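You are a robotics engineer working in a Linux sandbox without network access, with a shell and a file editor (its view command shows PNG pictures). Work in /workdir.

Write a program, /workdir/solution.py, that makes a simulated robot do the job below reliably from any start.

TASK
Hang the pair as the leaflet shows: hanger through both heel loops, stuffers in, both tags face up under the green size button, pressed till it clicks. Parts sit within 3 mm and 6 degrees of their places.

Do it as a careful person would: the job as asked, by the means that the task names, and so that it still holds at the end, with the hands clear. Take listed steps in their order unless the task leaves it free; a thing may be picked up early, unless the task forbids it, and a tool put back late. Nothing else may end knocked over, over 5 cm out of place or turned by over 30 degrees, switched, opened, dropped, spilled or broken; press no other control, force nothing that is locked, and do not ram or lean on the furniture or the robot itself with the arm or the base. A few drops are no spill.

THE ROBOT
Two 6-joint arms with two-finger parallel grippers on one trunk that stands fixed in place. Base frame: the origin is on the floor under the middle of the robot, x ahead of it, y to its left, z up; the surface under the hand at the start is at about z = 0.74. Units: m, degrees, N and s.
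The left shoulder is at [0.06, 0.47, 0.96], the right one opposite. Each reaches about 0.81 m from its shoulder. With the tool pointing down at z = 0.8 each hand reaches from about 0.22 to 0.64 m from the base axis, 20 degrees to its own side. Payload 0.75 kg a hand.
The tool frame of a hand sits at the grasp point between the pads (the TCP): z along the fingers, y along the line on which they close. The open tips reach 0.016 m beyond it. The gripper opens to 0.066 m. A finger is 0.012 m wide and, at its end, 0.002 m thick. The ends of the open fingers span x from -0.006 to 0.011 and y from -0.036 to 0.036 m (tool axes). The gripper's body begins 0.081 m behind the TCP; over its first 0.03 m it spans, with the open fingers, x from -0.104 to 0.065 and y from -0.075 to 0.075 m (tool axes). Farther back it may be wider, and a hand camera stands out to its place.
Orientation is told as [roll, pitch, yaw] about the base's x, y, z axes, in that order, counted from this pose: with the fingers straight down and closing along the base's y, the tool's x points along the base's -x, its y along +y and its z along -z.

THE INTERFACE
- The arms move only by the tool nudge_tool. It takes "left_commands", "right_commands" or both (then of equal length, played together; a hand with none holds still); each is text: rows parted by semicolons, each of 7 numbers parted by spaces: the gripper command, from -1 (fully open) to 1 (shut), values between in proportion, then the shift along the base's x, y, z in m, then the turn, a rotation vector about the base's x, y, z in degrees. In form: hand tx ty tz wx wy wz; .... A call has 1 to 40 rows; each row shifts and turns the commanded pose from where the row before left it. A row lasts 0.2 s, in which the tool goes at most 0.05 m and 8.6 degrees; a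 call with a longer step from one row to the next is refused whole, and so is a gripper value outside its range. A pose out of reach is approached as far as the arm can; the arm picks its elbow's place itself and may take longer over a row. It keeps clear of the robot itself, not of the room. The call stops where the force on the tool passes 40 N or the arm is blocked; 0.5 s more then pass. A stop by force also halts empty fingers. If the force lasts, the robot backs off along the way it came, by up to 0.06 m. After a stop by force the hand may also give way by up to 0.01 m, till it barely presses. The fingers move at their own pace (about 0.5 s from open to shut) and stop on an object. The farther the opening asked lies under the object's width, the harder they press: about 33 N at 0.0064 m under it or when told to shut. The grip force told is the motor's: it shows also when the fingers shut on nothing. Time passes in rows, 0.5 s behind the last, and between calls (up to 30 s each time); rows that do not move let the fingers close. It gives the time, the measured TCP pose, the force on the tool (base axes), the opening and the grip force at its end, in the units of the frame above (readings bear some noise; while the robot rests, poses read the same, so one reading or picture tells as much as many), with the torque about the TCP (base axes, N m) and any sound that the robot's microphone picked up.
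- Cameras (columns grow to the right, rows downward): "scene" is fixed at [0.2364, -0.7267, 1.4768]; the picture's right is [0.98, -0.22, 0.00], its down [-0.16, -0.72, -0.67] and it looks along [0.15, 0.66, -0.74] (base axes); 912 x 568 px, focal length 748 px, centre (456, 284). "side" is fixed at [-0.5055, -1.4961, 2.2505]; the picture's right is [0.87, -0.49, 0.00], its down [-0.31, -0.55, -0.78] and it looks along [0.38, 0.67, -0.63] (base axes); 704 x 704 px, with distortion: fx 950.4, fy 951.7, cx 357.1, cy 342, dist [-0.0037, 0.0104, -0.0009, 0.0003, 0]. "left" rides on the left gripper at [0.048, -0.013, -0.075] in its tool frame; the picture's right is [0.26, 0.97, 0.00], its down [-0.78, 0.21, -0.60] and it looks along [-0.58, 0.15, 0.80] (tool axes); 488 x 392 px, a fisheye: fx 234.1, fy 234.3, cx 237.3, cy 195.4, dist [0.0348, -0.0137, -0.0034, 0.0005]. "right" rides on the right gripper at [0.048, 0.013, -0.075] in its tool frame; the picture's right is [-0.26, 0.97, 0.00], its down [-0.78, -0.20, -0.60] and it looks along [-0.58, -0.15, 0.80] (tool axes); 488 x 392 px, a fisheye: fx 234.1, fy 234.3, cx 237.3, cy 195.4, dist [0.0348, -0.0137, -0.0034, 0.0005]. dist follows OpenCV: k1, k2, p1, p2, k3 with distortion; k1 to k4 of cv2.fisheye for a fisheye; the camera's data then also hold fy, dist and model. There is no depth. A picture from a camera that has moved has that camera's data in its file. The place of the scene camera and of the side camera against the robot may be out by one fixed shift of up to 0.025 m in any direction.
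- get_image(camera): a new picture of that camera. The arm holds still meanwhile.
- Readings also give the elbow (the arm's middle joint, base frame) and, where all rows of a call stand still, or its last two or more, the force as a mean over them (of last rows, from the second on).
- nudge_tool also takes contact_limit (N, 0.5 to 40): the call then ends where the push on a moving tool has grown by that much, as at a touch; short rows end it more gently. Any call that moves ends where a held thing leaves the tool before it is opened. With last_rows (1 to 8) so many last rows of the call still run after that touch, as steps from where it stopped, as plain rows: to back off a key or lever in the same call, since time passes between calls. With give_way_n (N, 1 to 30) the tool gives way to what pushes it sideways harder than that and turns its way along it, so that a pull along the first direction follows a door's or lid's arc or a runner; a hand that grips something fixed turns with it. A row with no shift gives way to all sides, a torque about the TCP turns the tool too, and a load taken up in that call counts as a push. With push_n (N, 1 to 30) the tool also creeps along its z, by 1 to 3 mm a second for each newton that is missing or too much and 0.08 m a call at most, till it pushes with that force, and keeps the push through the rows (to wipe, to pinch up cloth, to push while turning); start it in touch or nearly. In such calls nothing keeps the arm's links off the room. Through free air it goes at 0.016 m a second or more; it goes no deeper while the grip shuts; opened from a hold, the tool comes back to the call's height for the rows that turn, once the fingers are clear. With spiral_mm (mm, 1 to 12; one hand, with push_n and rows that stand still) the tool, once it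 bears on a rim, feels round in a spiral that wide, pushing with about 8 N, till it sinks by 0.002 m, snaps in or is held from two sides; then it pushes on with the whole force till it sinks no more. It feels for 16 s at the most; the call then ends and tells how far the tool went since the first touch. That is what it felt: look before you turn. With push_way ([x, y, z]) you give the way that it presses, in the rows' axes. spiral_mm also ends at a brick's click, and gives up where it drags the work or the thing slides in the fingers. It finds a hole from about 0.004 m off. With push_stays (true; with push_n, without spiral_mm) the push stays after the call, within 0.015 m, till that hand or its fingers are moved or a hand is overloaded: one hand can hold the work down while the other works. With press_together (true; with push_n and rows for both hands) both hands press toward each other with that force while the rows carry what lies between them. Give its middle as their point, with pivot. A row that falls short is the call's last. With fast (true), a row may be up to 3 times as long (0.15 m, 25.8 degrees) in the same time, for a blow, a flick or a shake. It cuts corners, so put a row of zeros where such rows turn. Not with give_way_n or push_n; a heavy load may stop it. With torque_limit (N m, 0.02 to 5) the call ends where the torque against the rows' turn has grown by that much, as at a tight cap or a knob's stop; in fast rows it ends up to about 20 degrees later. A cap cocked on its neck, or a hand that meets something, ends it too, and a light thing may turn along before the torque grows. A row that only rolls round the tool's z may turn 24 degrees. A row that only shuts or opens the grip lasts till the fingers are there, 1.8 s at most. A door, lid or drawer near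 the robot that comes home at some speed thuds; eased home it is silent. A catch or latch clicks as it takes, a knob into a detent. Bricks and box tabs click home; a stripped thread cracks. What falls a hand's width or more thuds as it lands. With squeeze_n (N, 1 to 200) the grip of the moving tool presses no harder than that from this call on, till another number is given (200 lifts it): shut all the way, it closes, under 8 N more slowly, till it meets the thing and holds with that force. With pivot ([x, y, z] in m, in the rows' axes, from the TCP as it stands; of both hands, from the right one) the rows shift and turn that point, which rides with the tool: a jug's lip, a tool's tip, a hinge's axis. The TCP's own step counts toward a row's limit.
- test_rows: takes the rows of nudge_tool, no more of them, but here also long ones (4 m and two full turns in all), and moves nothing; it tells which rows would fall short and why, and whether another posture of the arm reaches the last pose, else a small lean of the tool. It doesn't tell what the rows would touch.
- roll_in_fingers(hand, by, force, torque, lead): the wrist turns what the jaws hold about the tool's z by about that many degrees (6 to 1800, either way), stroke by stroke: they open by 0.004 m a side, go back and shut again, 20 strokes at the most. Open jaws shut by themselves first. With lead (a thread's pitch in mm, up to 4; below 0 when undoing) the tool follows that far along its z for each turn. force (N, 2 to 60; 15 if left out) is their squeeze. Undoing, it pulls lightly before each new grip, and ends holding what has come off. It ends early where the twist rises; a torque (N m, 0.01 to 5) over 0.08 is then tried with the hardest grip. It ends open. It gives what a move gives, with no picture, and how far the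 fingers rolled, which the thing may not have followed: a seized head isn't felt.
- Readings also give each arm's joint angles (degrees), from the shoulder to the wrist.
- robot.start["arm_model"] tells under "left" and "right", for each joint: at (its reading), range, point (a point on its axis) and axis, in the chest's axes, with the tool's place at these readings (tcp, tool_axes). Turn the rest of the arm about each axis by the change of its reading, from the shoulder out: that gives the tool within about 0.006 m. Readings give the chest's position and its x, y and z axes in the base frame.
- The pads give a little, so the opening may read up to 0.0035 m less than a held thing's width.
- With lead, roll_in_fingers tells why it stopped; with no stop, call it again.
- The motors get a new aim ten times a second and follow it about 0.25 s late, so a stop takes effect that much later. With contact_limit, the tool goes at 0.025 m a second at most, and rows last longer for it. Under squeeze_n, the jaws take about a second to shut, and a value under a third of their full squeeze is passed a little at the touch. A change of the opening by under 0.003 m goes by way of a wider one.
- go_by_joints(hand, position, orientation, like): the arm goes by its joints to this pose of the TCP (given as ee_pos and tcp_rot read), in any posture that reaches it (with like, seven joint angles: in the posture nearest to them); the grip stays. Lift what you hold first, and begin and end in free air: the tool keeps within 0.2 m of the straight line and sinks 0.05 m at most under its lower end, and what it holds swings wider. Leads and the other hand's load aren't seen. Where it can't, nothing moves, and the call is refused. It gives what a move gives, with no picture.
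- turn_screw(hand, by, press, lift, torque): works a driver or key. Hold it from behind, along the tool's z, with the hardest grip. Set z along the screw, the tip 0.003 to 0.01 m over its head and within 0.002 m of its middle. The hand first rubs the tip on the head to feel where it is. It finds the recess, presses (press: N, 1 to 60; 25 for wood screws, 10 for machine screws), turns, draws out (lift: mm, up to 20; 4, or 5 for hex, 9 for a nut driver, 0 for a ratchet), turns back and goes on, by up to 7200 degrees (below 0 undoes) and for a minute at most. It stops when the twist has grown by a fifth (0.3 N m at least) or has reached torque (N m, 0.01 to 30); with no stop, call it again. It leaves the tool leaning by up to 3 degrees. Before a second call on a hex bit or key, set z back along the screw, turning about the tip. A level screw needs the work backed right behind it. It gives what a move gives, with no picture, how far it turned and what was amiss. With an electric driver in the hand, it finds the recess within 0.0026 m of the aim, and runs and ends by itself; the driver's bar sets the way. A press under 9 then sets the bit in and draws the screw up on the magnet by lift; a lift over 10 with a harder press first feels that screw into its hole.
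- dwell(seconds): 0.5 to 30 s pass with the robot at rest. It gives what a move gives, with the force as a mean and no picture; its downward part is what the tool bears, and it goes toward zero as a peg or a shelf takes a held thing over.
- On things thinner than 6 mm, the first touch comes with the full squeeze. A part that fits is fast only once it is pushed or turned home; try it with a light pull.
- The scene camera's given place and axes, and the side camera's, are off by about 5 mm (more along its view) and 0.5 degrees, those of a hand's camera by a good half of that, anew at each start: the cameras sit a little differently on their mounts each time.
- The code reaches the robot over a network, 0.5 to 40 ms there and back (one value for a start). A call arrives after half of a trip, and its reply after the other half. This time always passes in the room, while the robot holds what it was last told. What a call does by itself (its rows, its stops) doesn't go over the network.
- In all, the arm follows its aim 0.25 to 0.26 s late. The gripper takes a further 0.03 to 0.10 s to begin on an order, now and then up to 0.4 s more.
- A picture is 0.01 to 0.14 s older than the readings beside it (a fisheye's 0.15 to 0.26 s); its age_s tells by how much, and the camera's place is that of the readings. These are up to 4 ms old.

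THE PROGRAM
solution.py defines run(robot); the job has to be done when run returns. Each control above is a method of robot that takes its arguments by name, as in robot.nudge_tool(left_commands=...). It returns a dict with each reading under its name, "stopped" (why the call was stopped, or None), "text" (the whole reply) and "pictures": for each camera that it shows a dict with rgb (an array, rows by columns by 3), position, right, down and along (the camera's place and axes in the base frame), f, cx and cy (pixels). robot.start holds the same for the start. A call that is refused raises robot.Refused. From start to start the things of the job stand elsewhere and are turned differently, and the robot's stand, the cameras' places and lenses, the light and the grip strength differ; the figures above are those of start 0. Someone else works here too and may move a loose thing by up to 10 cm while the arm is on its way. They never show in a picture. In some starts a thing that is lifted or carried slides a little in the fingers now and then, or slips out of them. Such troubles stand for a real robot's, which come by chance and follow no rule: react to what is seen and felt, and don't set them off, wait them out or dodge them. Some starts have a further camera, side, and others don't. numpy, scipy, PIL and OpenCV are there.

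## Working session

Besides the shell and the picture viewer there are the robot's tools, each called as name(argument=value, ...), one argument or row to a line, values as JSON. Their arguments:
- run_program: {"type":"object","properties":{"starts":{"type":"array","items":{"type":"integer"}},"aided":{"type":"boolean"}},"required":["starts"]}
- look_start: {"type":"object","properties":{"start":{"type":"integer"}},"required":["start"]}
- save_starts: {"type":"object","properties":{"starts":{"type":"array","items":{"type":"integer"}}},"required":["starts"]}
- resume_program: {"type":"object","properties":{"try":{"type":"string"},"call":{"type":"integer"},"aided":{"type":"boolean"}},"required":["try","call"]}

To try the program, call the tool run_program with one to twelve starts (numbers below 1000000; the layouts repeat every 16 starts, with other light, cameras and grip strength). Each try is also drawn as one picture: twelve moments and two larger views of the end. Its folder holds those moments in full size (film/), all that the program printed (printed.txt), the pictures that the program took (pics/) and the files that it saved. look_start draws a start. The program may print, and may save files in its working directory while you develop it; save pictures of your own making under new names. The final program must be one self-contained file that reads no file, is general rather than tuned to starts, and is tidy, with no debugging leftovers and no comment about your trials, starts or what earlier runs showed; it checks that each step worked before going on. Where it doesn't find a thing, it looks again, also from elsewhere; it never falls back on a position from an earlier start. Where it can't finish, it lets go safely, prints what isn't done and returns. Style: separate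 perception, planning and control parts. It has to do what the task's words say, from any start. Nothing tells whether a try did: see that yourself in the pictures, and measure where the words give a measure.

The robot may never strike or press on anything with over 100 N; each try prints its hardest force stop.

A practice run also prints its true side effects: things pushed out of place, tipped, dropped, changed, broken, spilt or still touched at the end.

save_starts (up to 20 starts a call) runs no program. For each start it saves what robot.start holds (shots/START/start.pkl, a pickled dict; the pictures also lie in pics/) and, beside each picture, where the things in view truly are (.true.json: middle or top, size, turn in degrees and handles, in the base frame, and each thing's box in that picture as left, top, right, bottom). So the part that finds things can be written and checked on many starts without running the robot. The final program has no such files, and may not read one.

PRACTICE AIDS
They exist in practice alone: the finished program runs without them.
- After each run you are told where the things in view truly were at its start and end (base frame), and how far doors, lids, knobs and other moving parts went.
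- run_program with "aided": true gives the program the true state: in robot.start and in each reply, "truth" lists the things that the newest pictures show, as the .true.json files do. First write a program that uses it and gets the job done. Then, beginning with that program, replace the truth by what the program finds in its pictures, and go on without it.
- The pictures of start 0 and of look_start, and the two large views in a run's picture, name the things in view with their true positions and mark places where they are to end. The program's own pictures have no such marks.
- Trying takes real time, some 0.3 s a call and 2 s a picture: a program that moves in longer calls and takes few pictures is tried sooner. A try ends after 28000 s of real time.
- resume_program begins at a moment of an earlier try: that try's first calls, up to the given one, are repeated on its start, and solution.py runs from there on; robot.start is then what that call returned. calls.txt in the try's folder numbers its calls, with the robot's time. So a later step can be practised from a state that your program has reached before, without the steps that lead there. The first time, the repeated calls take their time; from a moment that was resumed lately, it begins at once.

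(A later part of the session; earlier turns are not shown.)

View /workdir/v/sc0.png

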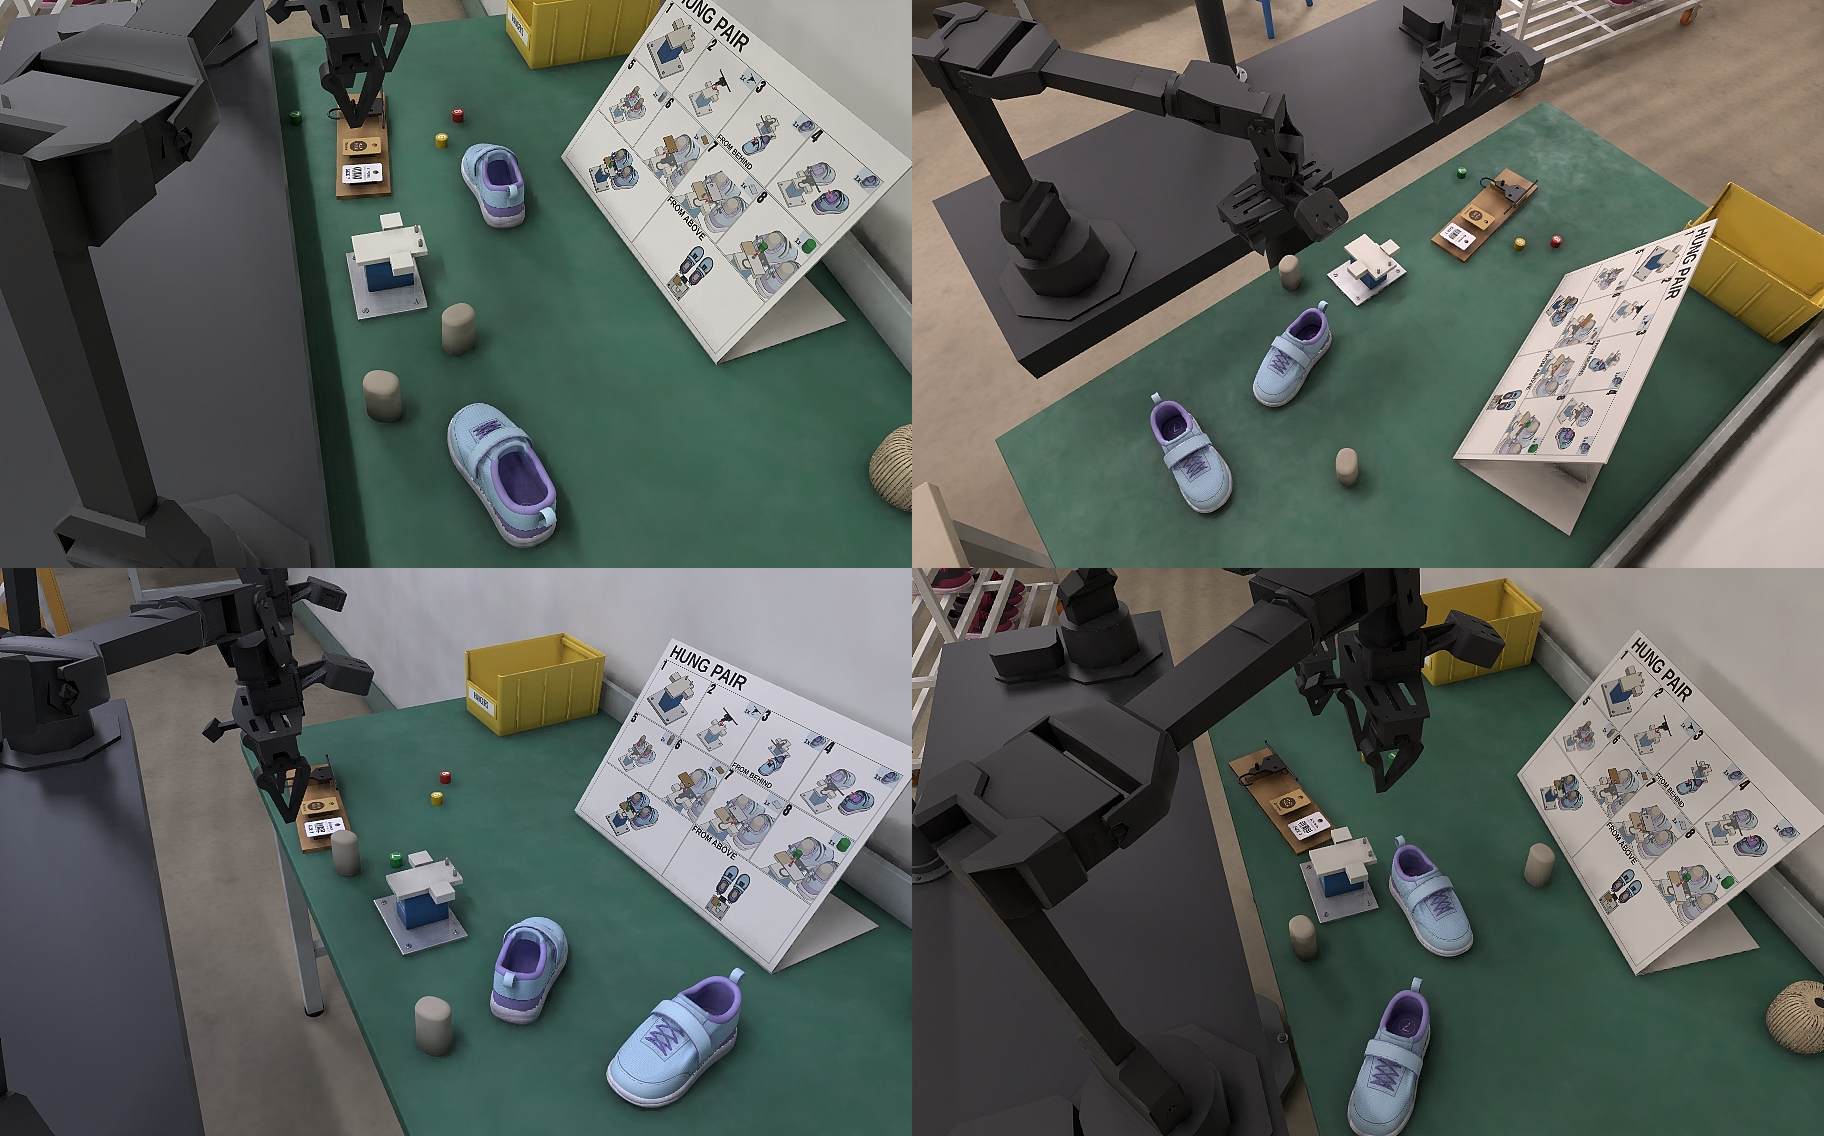

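View /workdir/v/sc1.png

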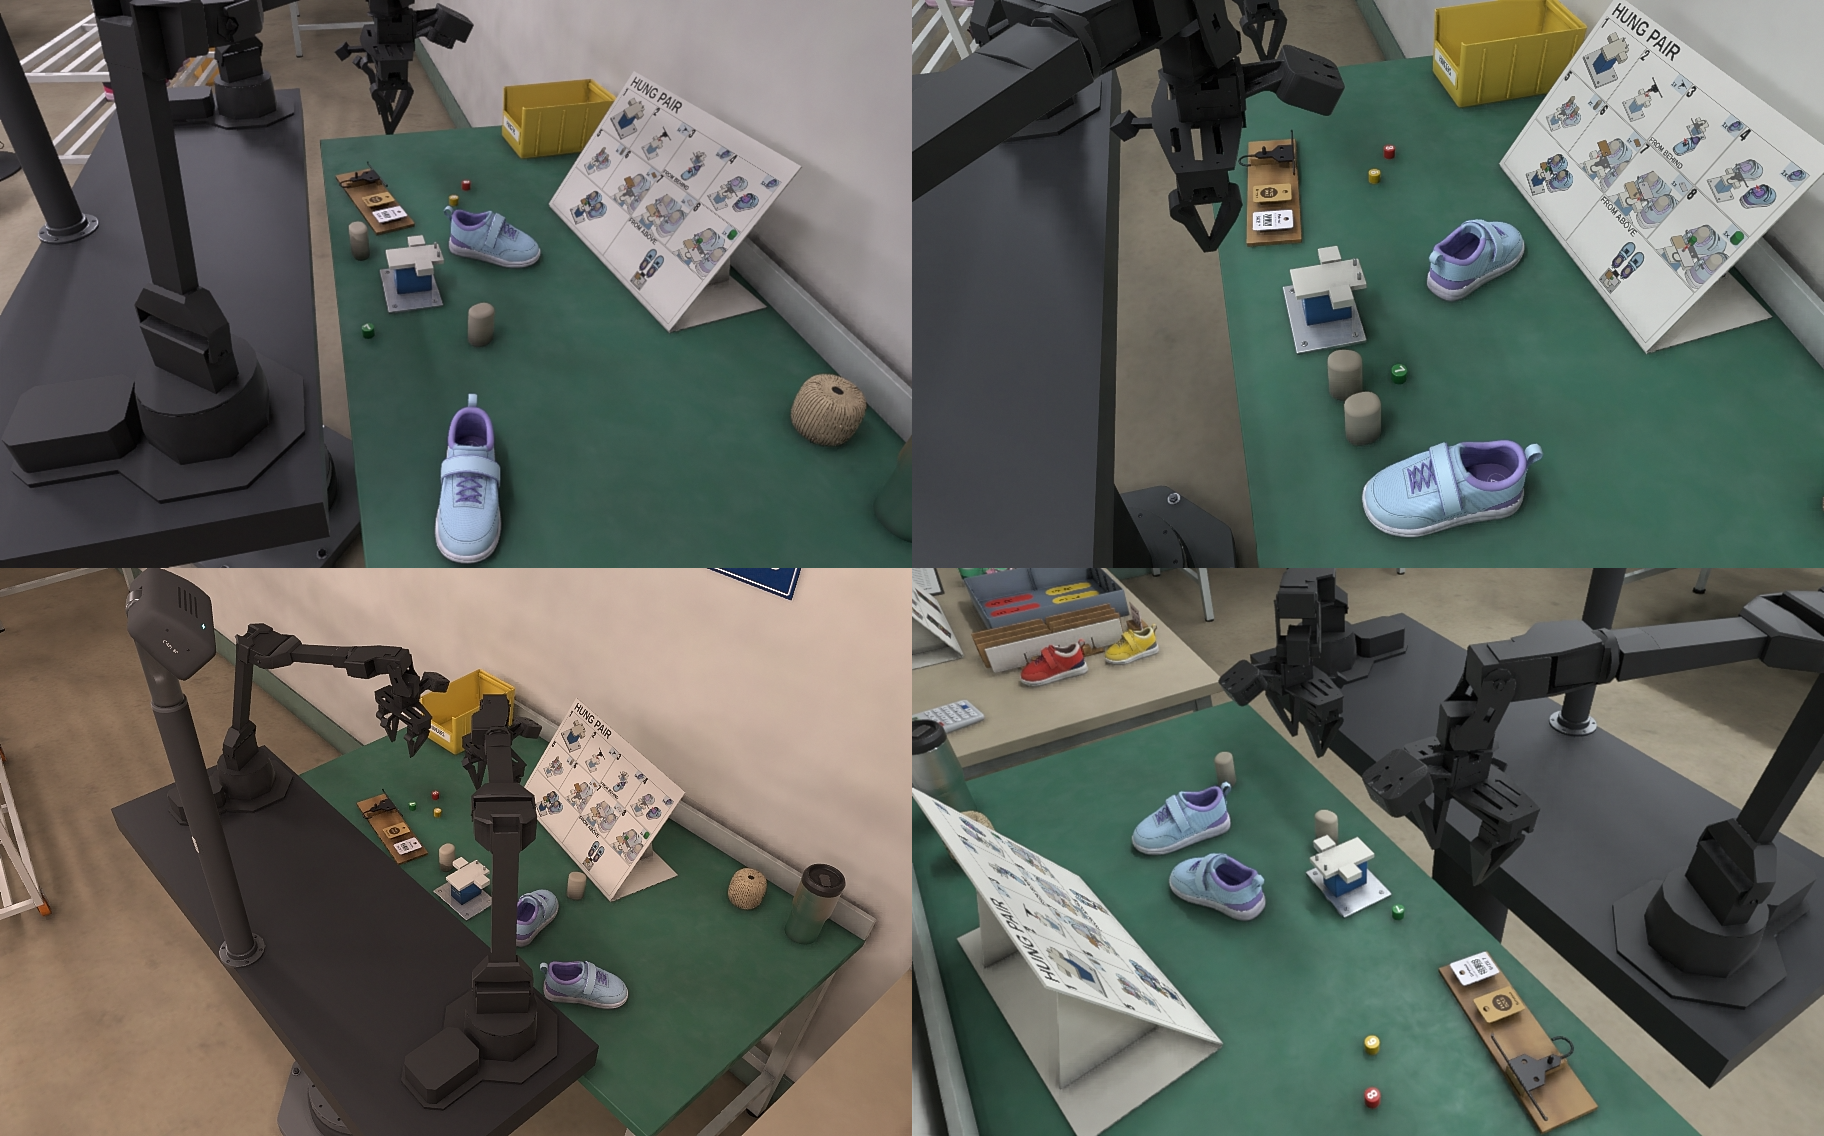

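View /workdir/v/sc2.png

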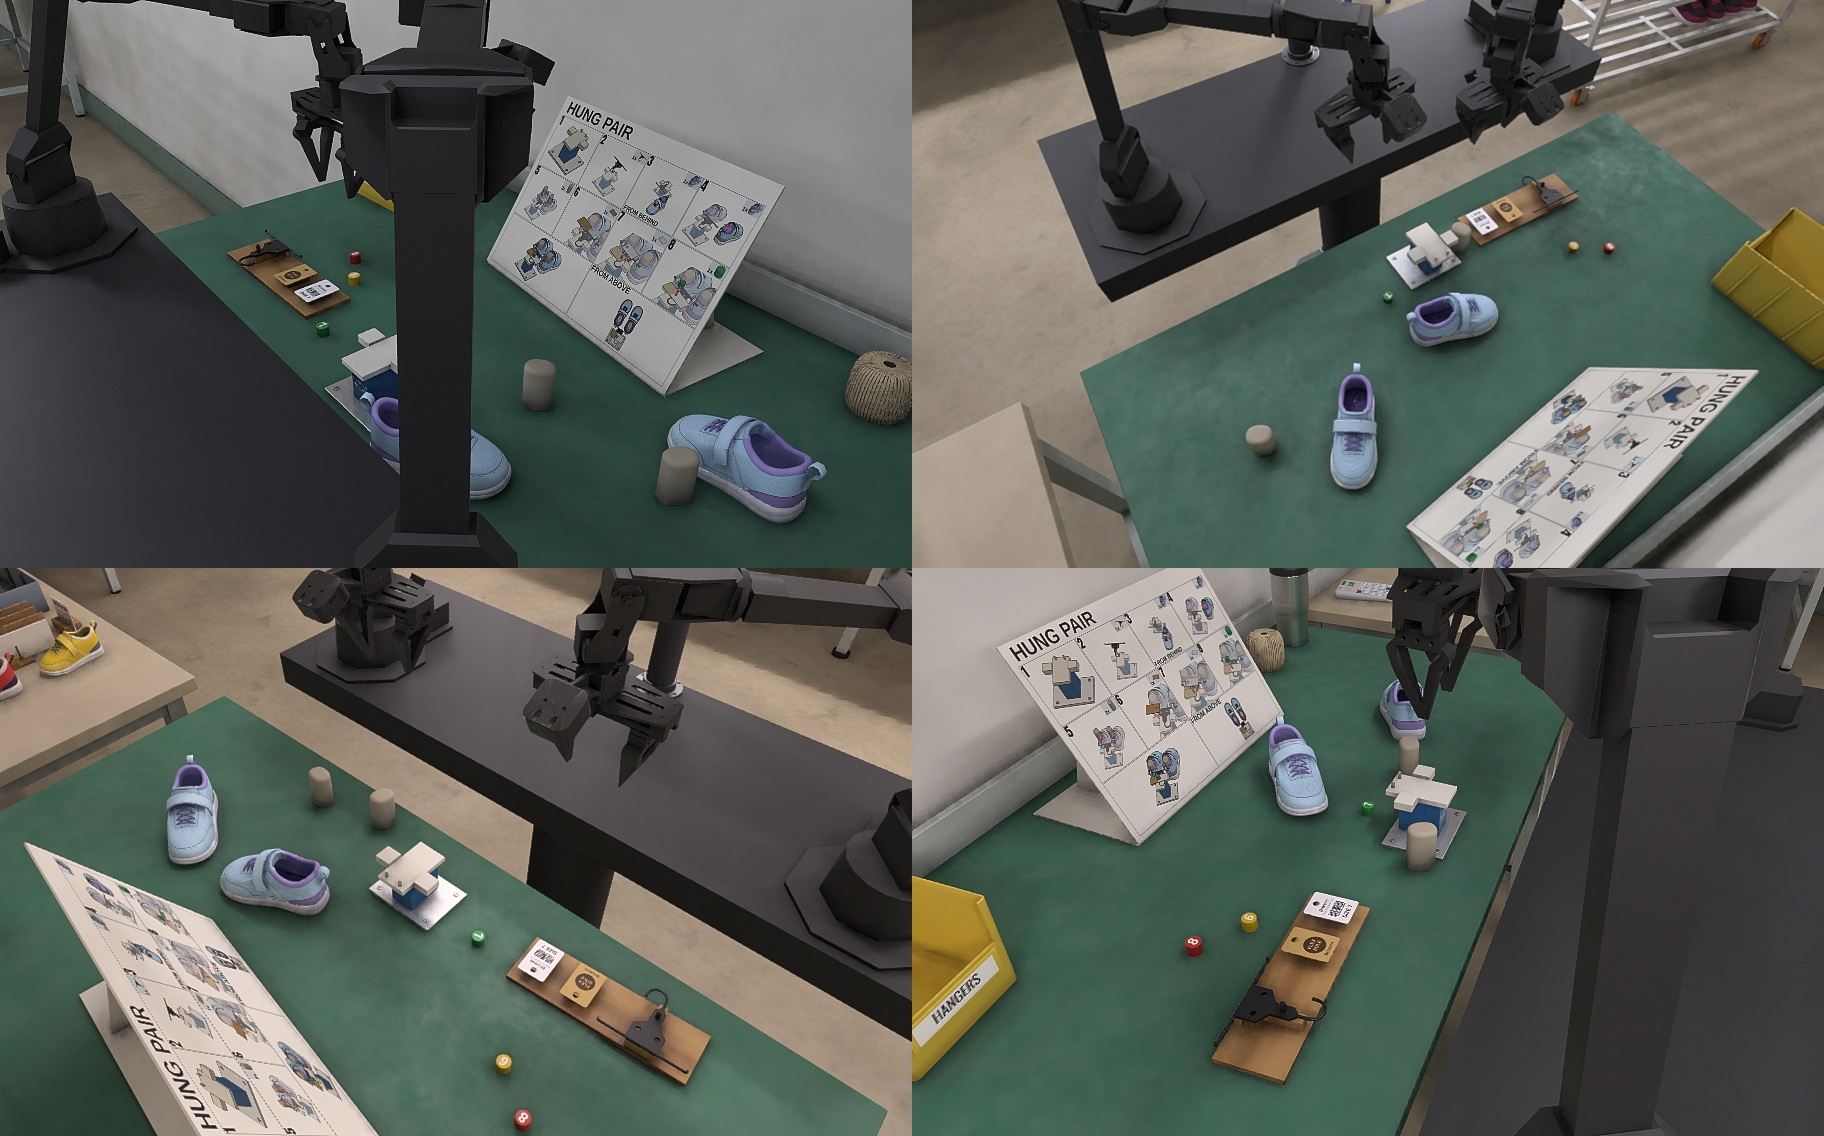

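View /workdir/v/sc3.png

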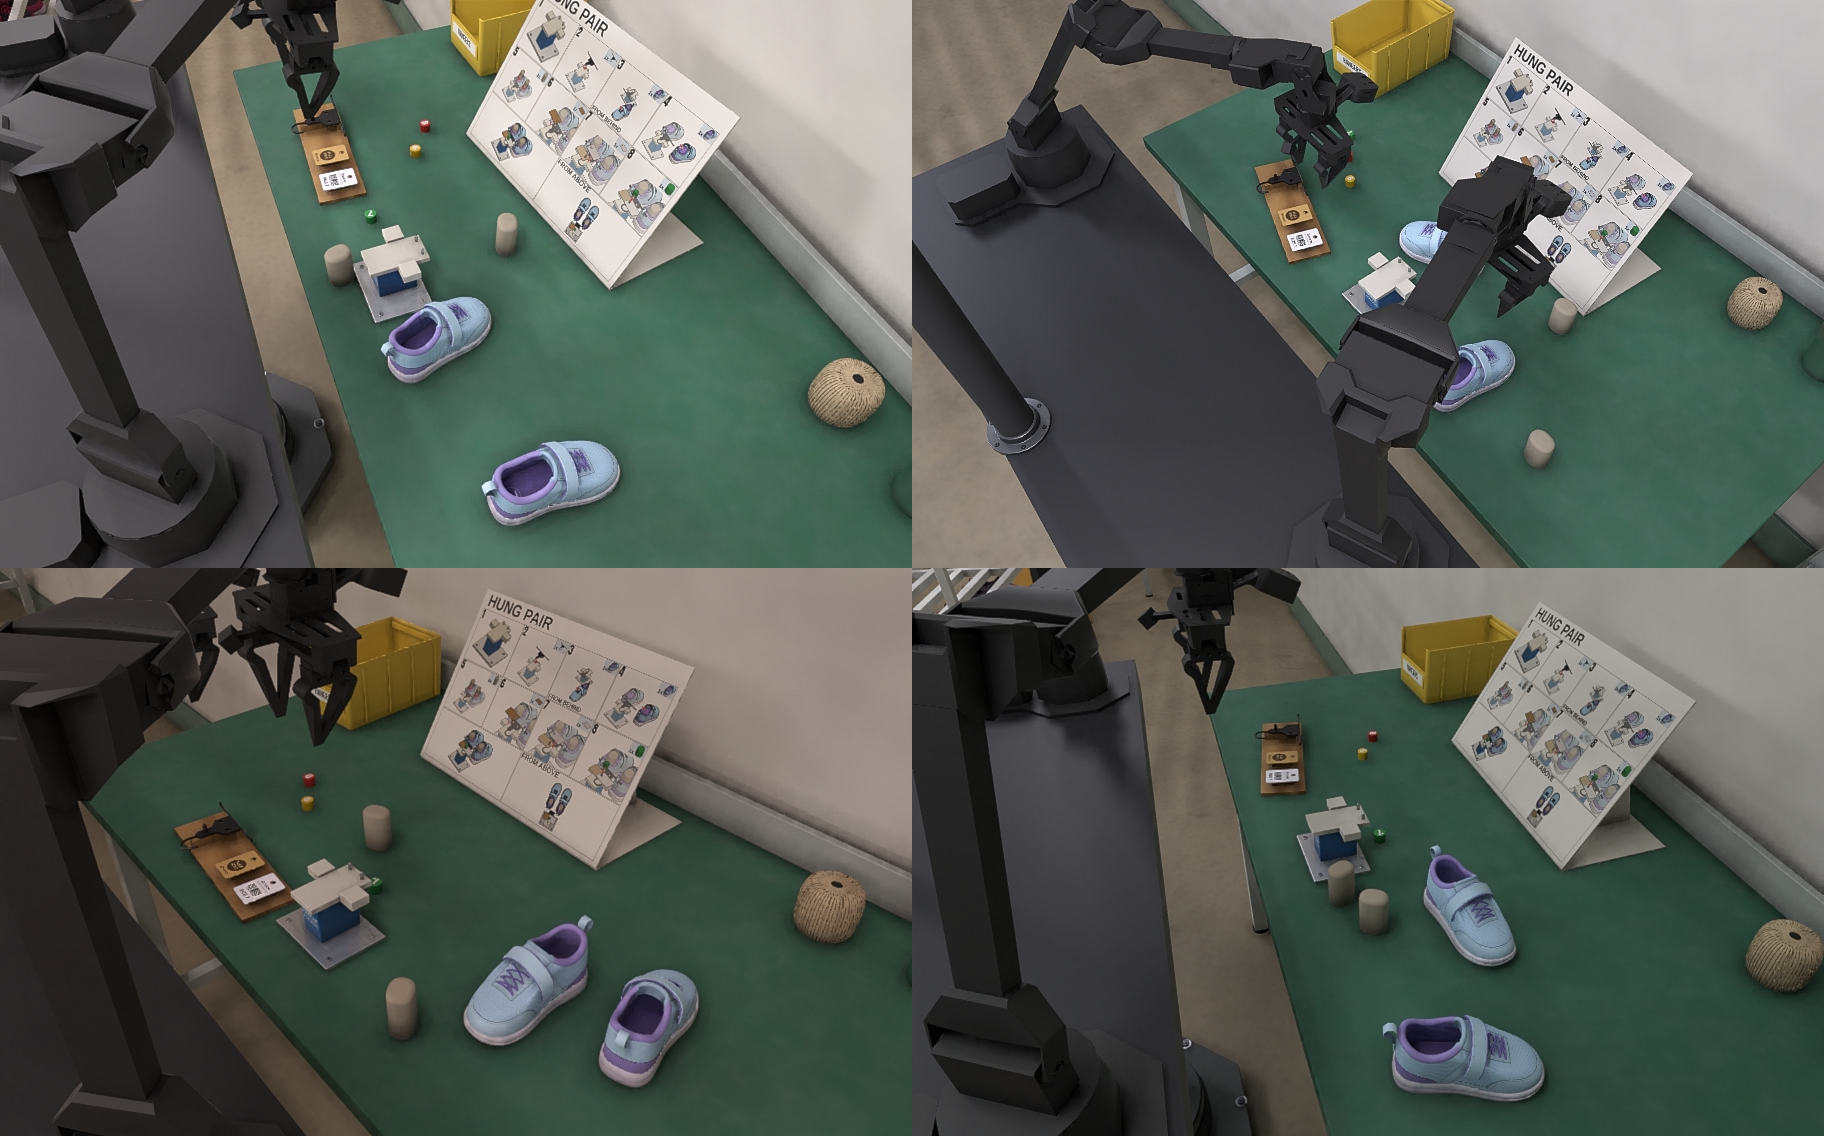

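```bash
cd /workdir; sed -n 75,300p v/layouts.txt | grep -v -e "yellow" -e "kraft" -e barcode | cut -c1-100 | sed 's/\[0.0[0-9]*, 0.[0-9]*, 0.0[0-9]*\]//'
```

```text
== 6 ['scene', 'right', 'left', 'side'] [0.2741, 0.0955, 1.0661] [0.329, -0.1304, 1.0458] [-0.0, -0.
    green size button [0.387, 0.233, 0.748]  85.0
    leaflet [0.67, -0.139, 0.873] [0.42, 0.193, 0.265] -103.0
    light blue trainer [0.296, -0.459, 0.782]  -135.0
    light blue trainer [0.347, -0.254, 0.782]  -74.0
    pulp stuffer [0.318, 0.003, 0.772]  -83.0
    pulp stuffer [0.485, -0.256, 0.772]  37.0
    red size button [0.46, 0.23, 0.748]  -90.0
    studded hanger [0.3, 0.268, 0.771] [0.124, 0.092, 0.019] -101.0
    tag rest [0.296, 0.202, 0.751] [0.26, 0.08, 0.022] -101.0
== 7 ['scene', 'right', 'left', 'side'] [0.3801, 0.3409, 1.0473] [0.352, -0.0335, 0.9838] [0.0001, 0
    green size button [0.306, 0.149, 0.748]  10.0
    leaflet [0.756, 0.018, 0.873] [0.42, 0.193, 0.265] -81.0
    light blue trainer [0.504, -0.214, 0.782]  -97.0
    light blue trainer [0.517, -0.04, 0.782]  -153.0
    pulp stuffer [0.31, -0.057, 0.772]  23.0
    pulp stuffer [0.381, -0.311, 0.772]  -45.0
    red size button [0.51, 0.38, 0.748]  -90.0
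    studded hanger [0.309, 0.47, 0.771] [0.124, 0.092, 0.019] -101.0
    tag rest [0.306, 0.404, 0.751] [0.26, 0.08, 0.022] -101.0
== 8 ['scene', 'right', 'left', 'side'] [0.3386, 0.1031, 0.984] [0.3188, -0.1541, 1.0667] [0.0001, 0
    green size button [0.306, 0.126, 0.748]  -69.0
    leaflet [0.7, -0.082, 0.873] [0.42, 0.193, 0.265] -97.0
    light blue trainer [0.267, -0.192, 0.782]  -150.0
    light blue trainer [0.527, -0.42, 0.782]  -2.0
    pulp stuffer [0.44, -0.185, 0.772]  -142.0
    pulp stuffer [0.447, -0.394, 0.772]  60.0
    red size button [0.46, 0.28, 0.748]  -90.0
    studded hanger [0.33, 0.369, 0.771] [0.124, 0.092, 0.019] -88.0
    tag rest [0.341, 0.305, 0.751] [0.26, 0.08, 0.022] -88.0
== 9 ['scene', 'right', 'left', 'side'] [0.3434, 0.0857, 0.9841] [0.3226, -0.1461, 1.0296] [0.0, 0.0
    green size button [0.422, -0.159, 0.748]  -59.0
    light blue trainer [0.529, -0.091, 0.782]  -14.0
    light blue trainer [0.609, -0.344, 0.782]  -124.0
    pulp stuffer [0.394, 0.027, 0.772]  -70.0
    pulp stuffer [0.549, -0.48, 0.772]  -27.0
    red size button [0.56, 0.28, 0.748]  -90.0
    studded hanger [0.375, 0.263, 0.771] [0.124, 0.092, 0.019] -92.0
    tag rest [0.382, 0.198, 0.751] [0.26, 0.08, 0.022] -92.0
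== 10 ['scene', 'right', 'left', 'side'] [0.3166, 0.1595, 1.0683] [0.3161, -0.16, 1.0668] [0.0, -0.0
    green size button [0.395, 0.076, 0.748]  32.0
    light blue trainer [0.52, -0.419, 0.782]  -41.0
    light blue trainer [0.521, -0.207, 0.782]  -157.0
    pulp stuffer [0.31, -0.196, 0.772]  -107.0
    pulp stuffer [0.341, -0.311, 0.772]  -10.0
    red size button [0.56, 0.28, 0.748]  -90.0
    studded hanger [0.352, 0.333, 0.771] [0.124, 0.092, 0.019] -86.0
    tag rest [0.366, 0.269, 0.751] [0.26, 0.08, 0.022] -86.0
== 11 ['scene', 'right', 'left', 'side'] [0.2692, 0.1087, 1.0667] [0.3374, -0.1077, 1.0185] [-0.0002
    green size button [0.428, -0.107, 0.748]  -78.0
    light blue trainer [0.476, -0.396, 0.782]  -151.0
    light blue trainer [0.559, -0.127, 0.782]  41.0
    pulp stuffer [0.316, -0.022, 0.772]  121.0
    pulp stuffer [0.408, -0.228, 0.772]  25.0
    red size button [0.51, 0.23, 0.748]  -90.0
    studded hanger [0.363, 0.286, 0.771] [0.124, 0.092, 0.019] -87.0
    tag rest [0.376, 0.222, 0.751] [0.26, 0.08, 0.022] -87.0
== 12 ['scene', 'right', 'left', 'side'] [0.3403, 0.0979, 0.9853] [0.3161, -0.1602, 1.0882] [-0.0001
    green size button [0.397, -0.057, 0.748]  164.0
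    light blue trainer [0.411, -0.328, 0.782]  -71.0
    light blue trainer [0.463, -0.571, 0.782]  -91.0
    pulp stuffer [0.319, -0.16, 0.772]  -74.0
    pulp stuffer [0.577, -0.193, 0.772]  158.0
    red size button [0.56, 0.13, 0.748]  -90.0
    studded hanger [0.37, 0.199, 0.771] [0.124, 0.092, 0.019] -93.0
    tag rest [0.375, 0.133, 0.751] [0.26, 0.08, 0.022] -93.0
== 13 ['scene', 'right', 'left', 'side'] [0.3516, 0.0406, 0.9835] [0.3651, -0.3285, 1.0342] [0.0001,
    green size button [0.601, 0.278, 0.748]  95.0
    light blue trainer [0.397, -0.308, 0.782]  -93.0
    light blue trainer [0.543, -0.084, 0.782]  20.0
    pulp stuffer [0.386, -0.472, 0.772]  -180.0
    pulp stuffer [0.594, -0.326, 0.772]  7.0
    red size button [0.56, 0.23, 0.748]  -90.0
    studded hanger [0.4, 0.249, 0.771] [0.124, 0.092, 0.019] -109.0
    tag rest [0.387, 0.185, 0.751] [0.26, 0.08, 0.022] -109.0
== 14 ['scene', 'right', 'left', 'side'] [0.3471, 0.0704, 1.0196] [0.3484, -0.2321, 1.0886] [-0.0, -
    green size button [0.479, -0.12, 0.748]  -49.0
    light blue trainer [0.495, -0.405, 0.782]  88.0
    light blue trainer [0.555, -0.525, 0.782]  -75.0
    pulp stuffer [0.358, -0.34, 0.772]  -49.0
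    pulp stuffer [0.544, -0.038, 0.772]  25.0
    red size button [0.56, 0.18, 0.748]  -90.0
    studded hanger [0.354, 0.127, 0.771] [0.124, 0.092, 0.019] -95.0
    tag rest [0.357, 0.062, 0.751] [0.26, 0.08, 0.022] -95.0
== 15 ['scene', 'right', 'left', 'side'] [0.3137, 0.164, 1.0856] [0.2762, -0.0884, 1.065] [-0.0002, 
    green size button [0.519, -0.037, 0.748]  -175.0
    light blue trainer [0.47, -0.47, 0.782]  -109.0
    light blue trainer [0.57, -0.256, 0.782]  -169.0
    pulp stuffer [0.42, -0.155, 0.772]  -62.0
    pulp stuffer [0.446, -0.225, 0.772]  59.0
    studded hanger [0.425, 0.331, 0.771] [0.124, 0.092, 0.019] -101.0
    tag rest [0.421, 0.265, 0.751] [0.26, 0.08, 0.022] -101.0
```

```bash
cd /workdir; python3 -c "
import cv2, numpy as np
im=cv2.imread('shots/5/pics/000_scene.png')
print(im.shape)
im=cv2.imread('shots/2/pics/000_scene.png')
src=np.float32([[671,71],[945,205],[773,405],[576,241]])
dst=np.float32([[0,0],[1680,0],[1680,1188],[0,1188]])
H=cv2.getPerspectiveTransform(src,dst)
cv2.imwrite('v/leaf2.png',cv2.warpPerspective(im,H,(1680,1188),flags=cv2.INTER_LANCZOS4))
"
```

```text
(568, 912, 3)
```

View /workdir/v/leaf2.png

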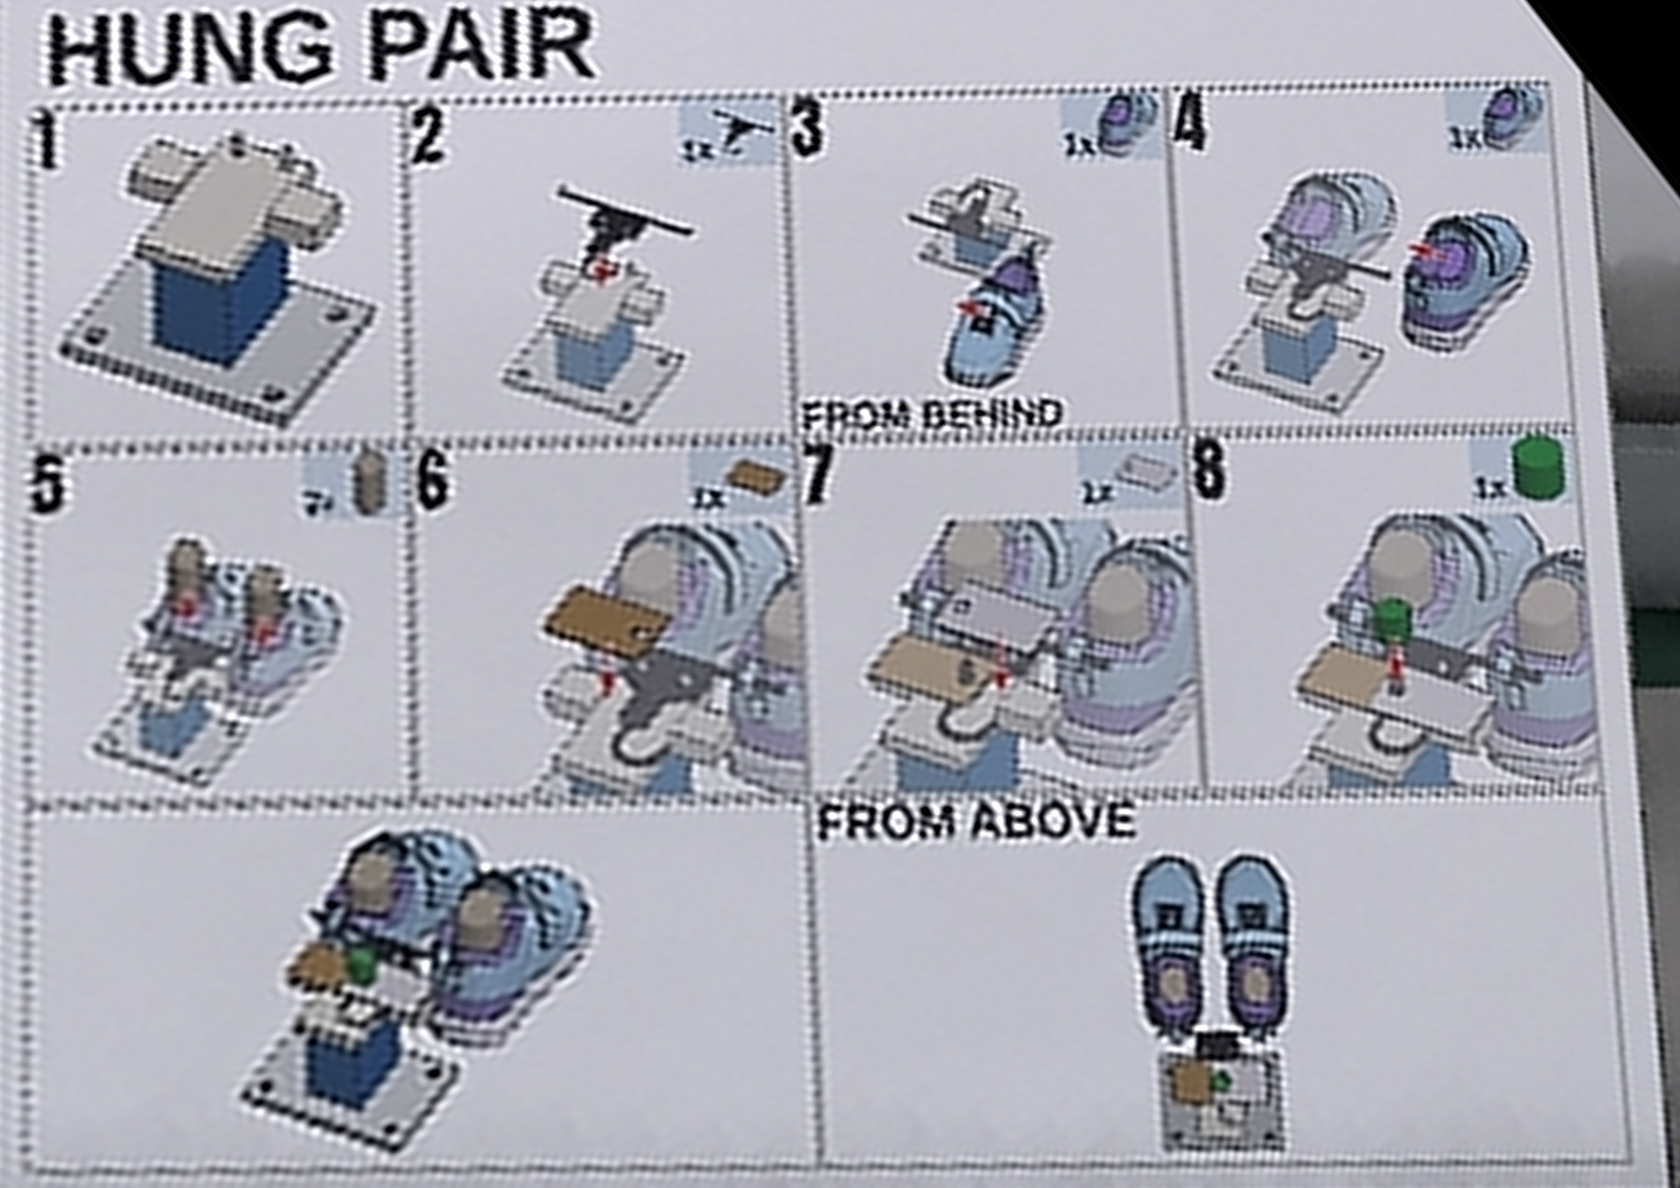

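look_start(
  start=5,
)

```text
clock: 0.0
left_ee_pos: [0.4157, 0.2369, 1.0102]
left_tcp_rot: [0.4, 0.6, -0.1]
left_contact_force: [0.6, 0.4, 0.6]
left_moment: [-0.05, 0.01, -0.01]
left_finger_gap: 0.0657
left_gripper_force: 0.0
left_joint angles: [33.2, 13.7, 0.0, 81.6, 0.0, 85.5, 33.1]
left_elbow: [0.1688, 0.4016, 1.236]
right_ee_pos: [0.3265, -0.1381, 1.0497]
right_tcp_rot: [-0.4, 0.4, 0.1]
right_contact_force: [0.4, -0.1, 0.2]
right_moment: [-0.02, -0.09, 0.0]
right_finger_gap: 0.0659
right_gripper_force: 0.0
right_joint angles: [51.2, 13.5, 0.0, 74.3, 0.1, 92.8, 51.0]
right_elbow: [0.1414, -0.3669, 1.2338]
chest position: [-0.0001, 0.0001, 0.96]
chest axes: [[1.0, -0.0002, 0.0], [0.0002, 1.0, 0.0], [0.0, 0.0, 1.0]]
pictures: runs/002_start5/pics/000_scene.png, runs/002_start5/pics/000_right.png, runs/002_start5/pics/000_left.png, runs/002_start5/pics/000_side.png
```

View /workdir/runs/002_start5/pics/000_scene.png

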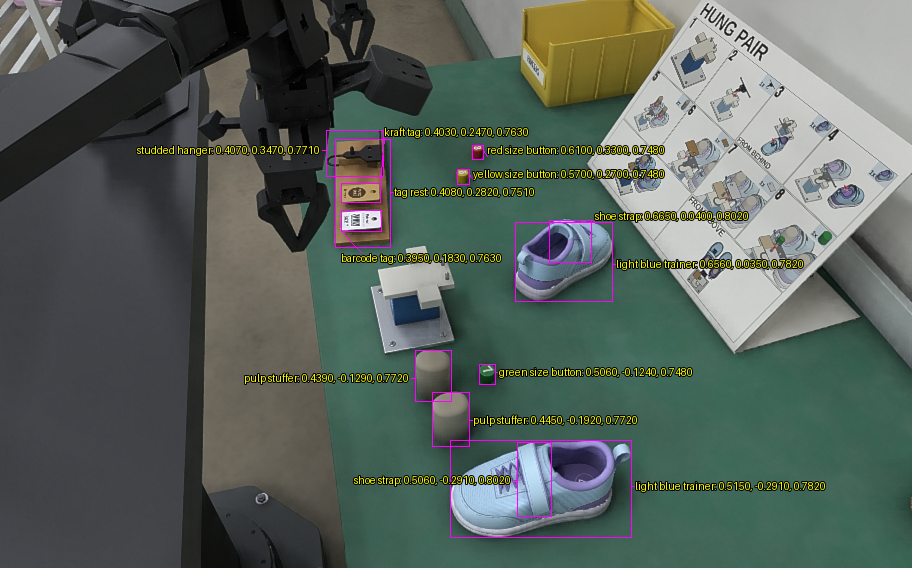

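```bash
cd /workdir; ls -R runs; python3 -c "
import json,glob
names=set()
for f in glob.glob('shots/*/pics/*.true.json'):
    d=json.load(open(f))
    for k in d: names.add(k)
    for t in d['things']: names.add((t['name'],tuple(sorted(t))))
for n in names: print(n)
"; grep -E "leaflet" v/layouts.txt
```

```text
runs:
002_start5

runs/002_start5:
pics

runs/002_start5/pics:
000_left.json
000_left.png
000_right.json
000_right.png
000_scene.json
000_scene.png
000_side.json
000_side.png
('green size button', ('centre', 'foot_top_z', 'name', 'size', 'tilt', 'yaw'))
('green size button', ('box', 'centre', 'foot_top_z', 'name', 'size', 'tilt', 'yaw'))
things
('studded hanger', ('centre', 'foot_top_z', 'name', 'size', 'tilt', 'yaw'))
('studded hanger', ('box', 'centre', 'foot_top_z', 'name', 'size', 'tilt', 'yaw'))
time_s
('red size button', ('centre', 'foot_top_z', 'name', 'size', 'tilt', 'yaw'))
('red size button', ('box', 'centre', 'foot_top_z', 'name', 'size', 'tilt', 'yaw'))
('shoe strap', ('axis', 'box', 'centre', 'handles', 'moves', 'name', 'now', 'pivot', 'shut_open'))
('yellow size button', ('box', 'centre', 'foot_top_z', 'name', 'size', 'tilt', 'yaw'))
('shoe strap', ('axis', 'centre', 'handles', 'moves', 'name', 'now', 'pivot', 'shut_open'))
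('tag rest', ('box', 'centre', 'foot_top_z', 'name', 'size', 'tilt', 'yaw'))
('light blue trainer', ('centre', 'foot_top_z', 'name', 'size', 'tilt', 'yaw'))
('pulp stuffer', ('centre', 'foot_top_z', 'name', 'size', 'tilt', 'yaw'))
('light blue trainer', ('box', 'centre', 'foot_top_z', 'name', 'size', 'tilt', 'yaw'))
('pulp stuffer', ('box', 'centre', 'foot_top_z', 'name', 'size', 'tilt', 'yaw'))
('barcode tag', ('box', 'centre', 'foot_top_z', 'name', 'size', 'tilt', 'yaw'))
('yellow size button', ('centre', 'foot_top_z', 'name', 'size', 'tilt', 'yaw'))
('leaflet', ('box', 'centre', 'foot_top_z', 'name', 'size', 'tilt', 'yaw'))
('kraft tag', ('box', 'centre', 'foot_top_z', 'name', 'size', 'tilt', 'yaw'))
    leaflet [0.714, -0.053, 0.873] [0.42, 0.193, 0.265] -82.0
    leaflet [0.721, 0.06, 0.873] [0.42, 0.193, 0.265] -74.0
    leaflet [0.67, -0.139, 0.873] [0.42, 0.193, 0.265] -103.0
    leaflet [0.756, 0.018, 0.873] [0.42, 0.193, 0.265] -81.0
    leaflet [0.7, -0.082, 0.873] [0.42, 0.193, 0.265] -97.0
```

```bash
mkdir -p /workdir/dev; cd /workdir; cat > dev/exlib.py <<'EOF'
import numpy as np, pickle, os, time, math, cv2
from scipy.spatial.transform import Rotation as Rot
R0=np.diag([-1.,1.,-1.])
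def rpy2R(rpy): return Rot.from_euler('xyz',rpy,degrees=True).as_matrix()@R0
def R2rpy(R): return Rot.from_matrix(R@R0).as_euler('xyz',degrees=True)
CAM={'left':(np.array([0.048,-0.013,-0.075]),np.array([[0.26,0.97,0],[-0.78,0.21,-0.60],[-0.58,0.15,0.80]]).T),
     'right':(np.array([0.048,0.013,-0.075]),np.array([[-0.26,0.97,0],[-0.78,-0.20,-0.60],[-0.58,-0.15,0.80]]).T)}
class Ex:
    def __init__(s,robot):
        s.r=robot; s.last=robot.start; s.log=[]
        s.cmd={h:[np.array(robot.start[h+'_ee_pos']),rpy2R(robot.start[h+'_tcp_rot'])] for h in('left','right')}
        s.grip={'left':-1,'right':-1}
        s.rec('start',robot.start)
    def rec(s,tag,rep,**kw):
        d={k:v for k,v in rep.items()}
        d['tag']=tag; d['cmd']={h:[s.cmd[h][0].copy(),s.cmd[h][1].copy()] for h in s.cmd}; d.update(kw)
        s.log.append(d)
    def save(s): pickle.dump(s.log,open('log.pkl','wb'))
    def pose(s,h): return np.array(s.last[h+'_ee_pos']),rpy2R(s.last[h+'_tcp_rot'])
    def move(s,h,p,R=None,grip=None,step=0.03,astep=8,still=0,tag='move',**kw):
        p0,Ra=s.cmd[h]
        if R is None: R=Ra
        if grip is not None: s.grip[h]=grip
        d=np.array(p)-p0; w=Rot.from_matrix(R@Ra.T).as_rotvec(degrees=True)
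        n=int(max(1,math.ceil(np.linalg.norm(d)/step),math.ceil(np.linalg.norm(w)/astep)))
        rows=['%.3f '%s.grip[h]+' '.join('%.6f'%v for v in np.r_[d/n,w/n])]*n+['%.3f 0 0 0 0 0 0'%s.grip[h]]*still
        for i in range(0,len(rows),40):
            s.last=s.r.nudge_tool(**{h+'_commands':'; '.join(rows[i:i+40])},**kw)
        s.cmd[h]=[np.array(p,float),R]
        s.rec(tag,s.last,hand=h)
        q,Q=s.pose(h)
        print(tag,h,'t=%.1f'%s.last['clock'],'to',np.round(p,4),'err mm',np.round((q-p)*1e3,1),'deg',np.round(Rot.from_matrix(Q@R.T).as_rotvec(degrees=True),1),'F',s.last[h+'_contact_force'],'gap',s.last[h+'_finger_gap'],s.last['stopped'] or '')
        return s.last
    def pic(s,cam,tag='pic'):
        r=s.r.get_image(camera=cam); 
        d=dict(s.last); d.update(r); s.rec(tag,d,cam=cam); return r
    def look(s,h,target,dist,R,tag='look',off=(0,0)):
        c,Rc=CAM[h]
        v=Rc@np.array([off[0],off[1],1.]); v/=np.linalg.norm(v)
        p=np.array(target)-R@(c+v*dist)
        s.move(h,p,R,still=1,tag=tag+'_m')
        return s.pic(h,tag)
EOF
cat > dev/e1.py <<'EOF'
def run(robot):
    print(os.getcwd())
    e=Ex(robot)
    try:
        r=e.move('right',[0.3,-0.2,1.0]); print(r['text']); print(list(r.keys()), list(r['pictures']))
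        r=e.pic('right'); print(r['text']); print(list(r.keys()))
        e.move('left',[0.3,0.4,1.05])
        for k in range(3): e.move('right',e.cmd['right'][0],still=2)
        # leaflet
        yaw=8.0
        Rz=Rot.from_euler('z',yaw,degrees=True).as_matrix()
        c=np.array([0.714,-0.053,0.873])
        for v in (0.07,0.0,-0.07):
            for u in (-0.15,-0.05,0.05,0.15):
                t=c+Rz@np.array([v*0.59,u,v*0.81])+Rz@np.array([-0.81,0,0.59])*0.01
                e.look('right',t,0.16,rpy2R([0,-20,yaw+10]),tag='leaf',off=(0,-0.15))
        e.pic('scene')
    finally:
        e.save()
EOF
cat dev/exlib.py dev/e1.py > solution.py
```

```text
(no output)
```

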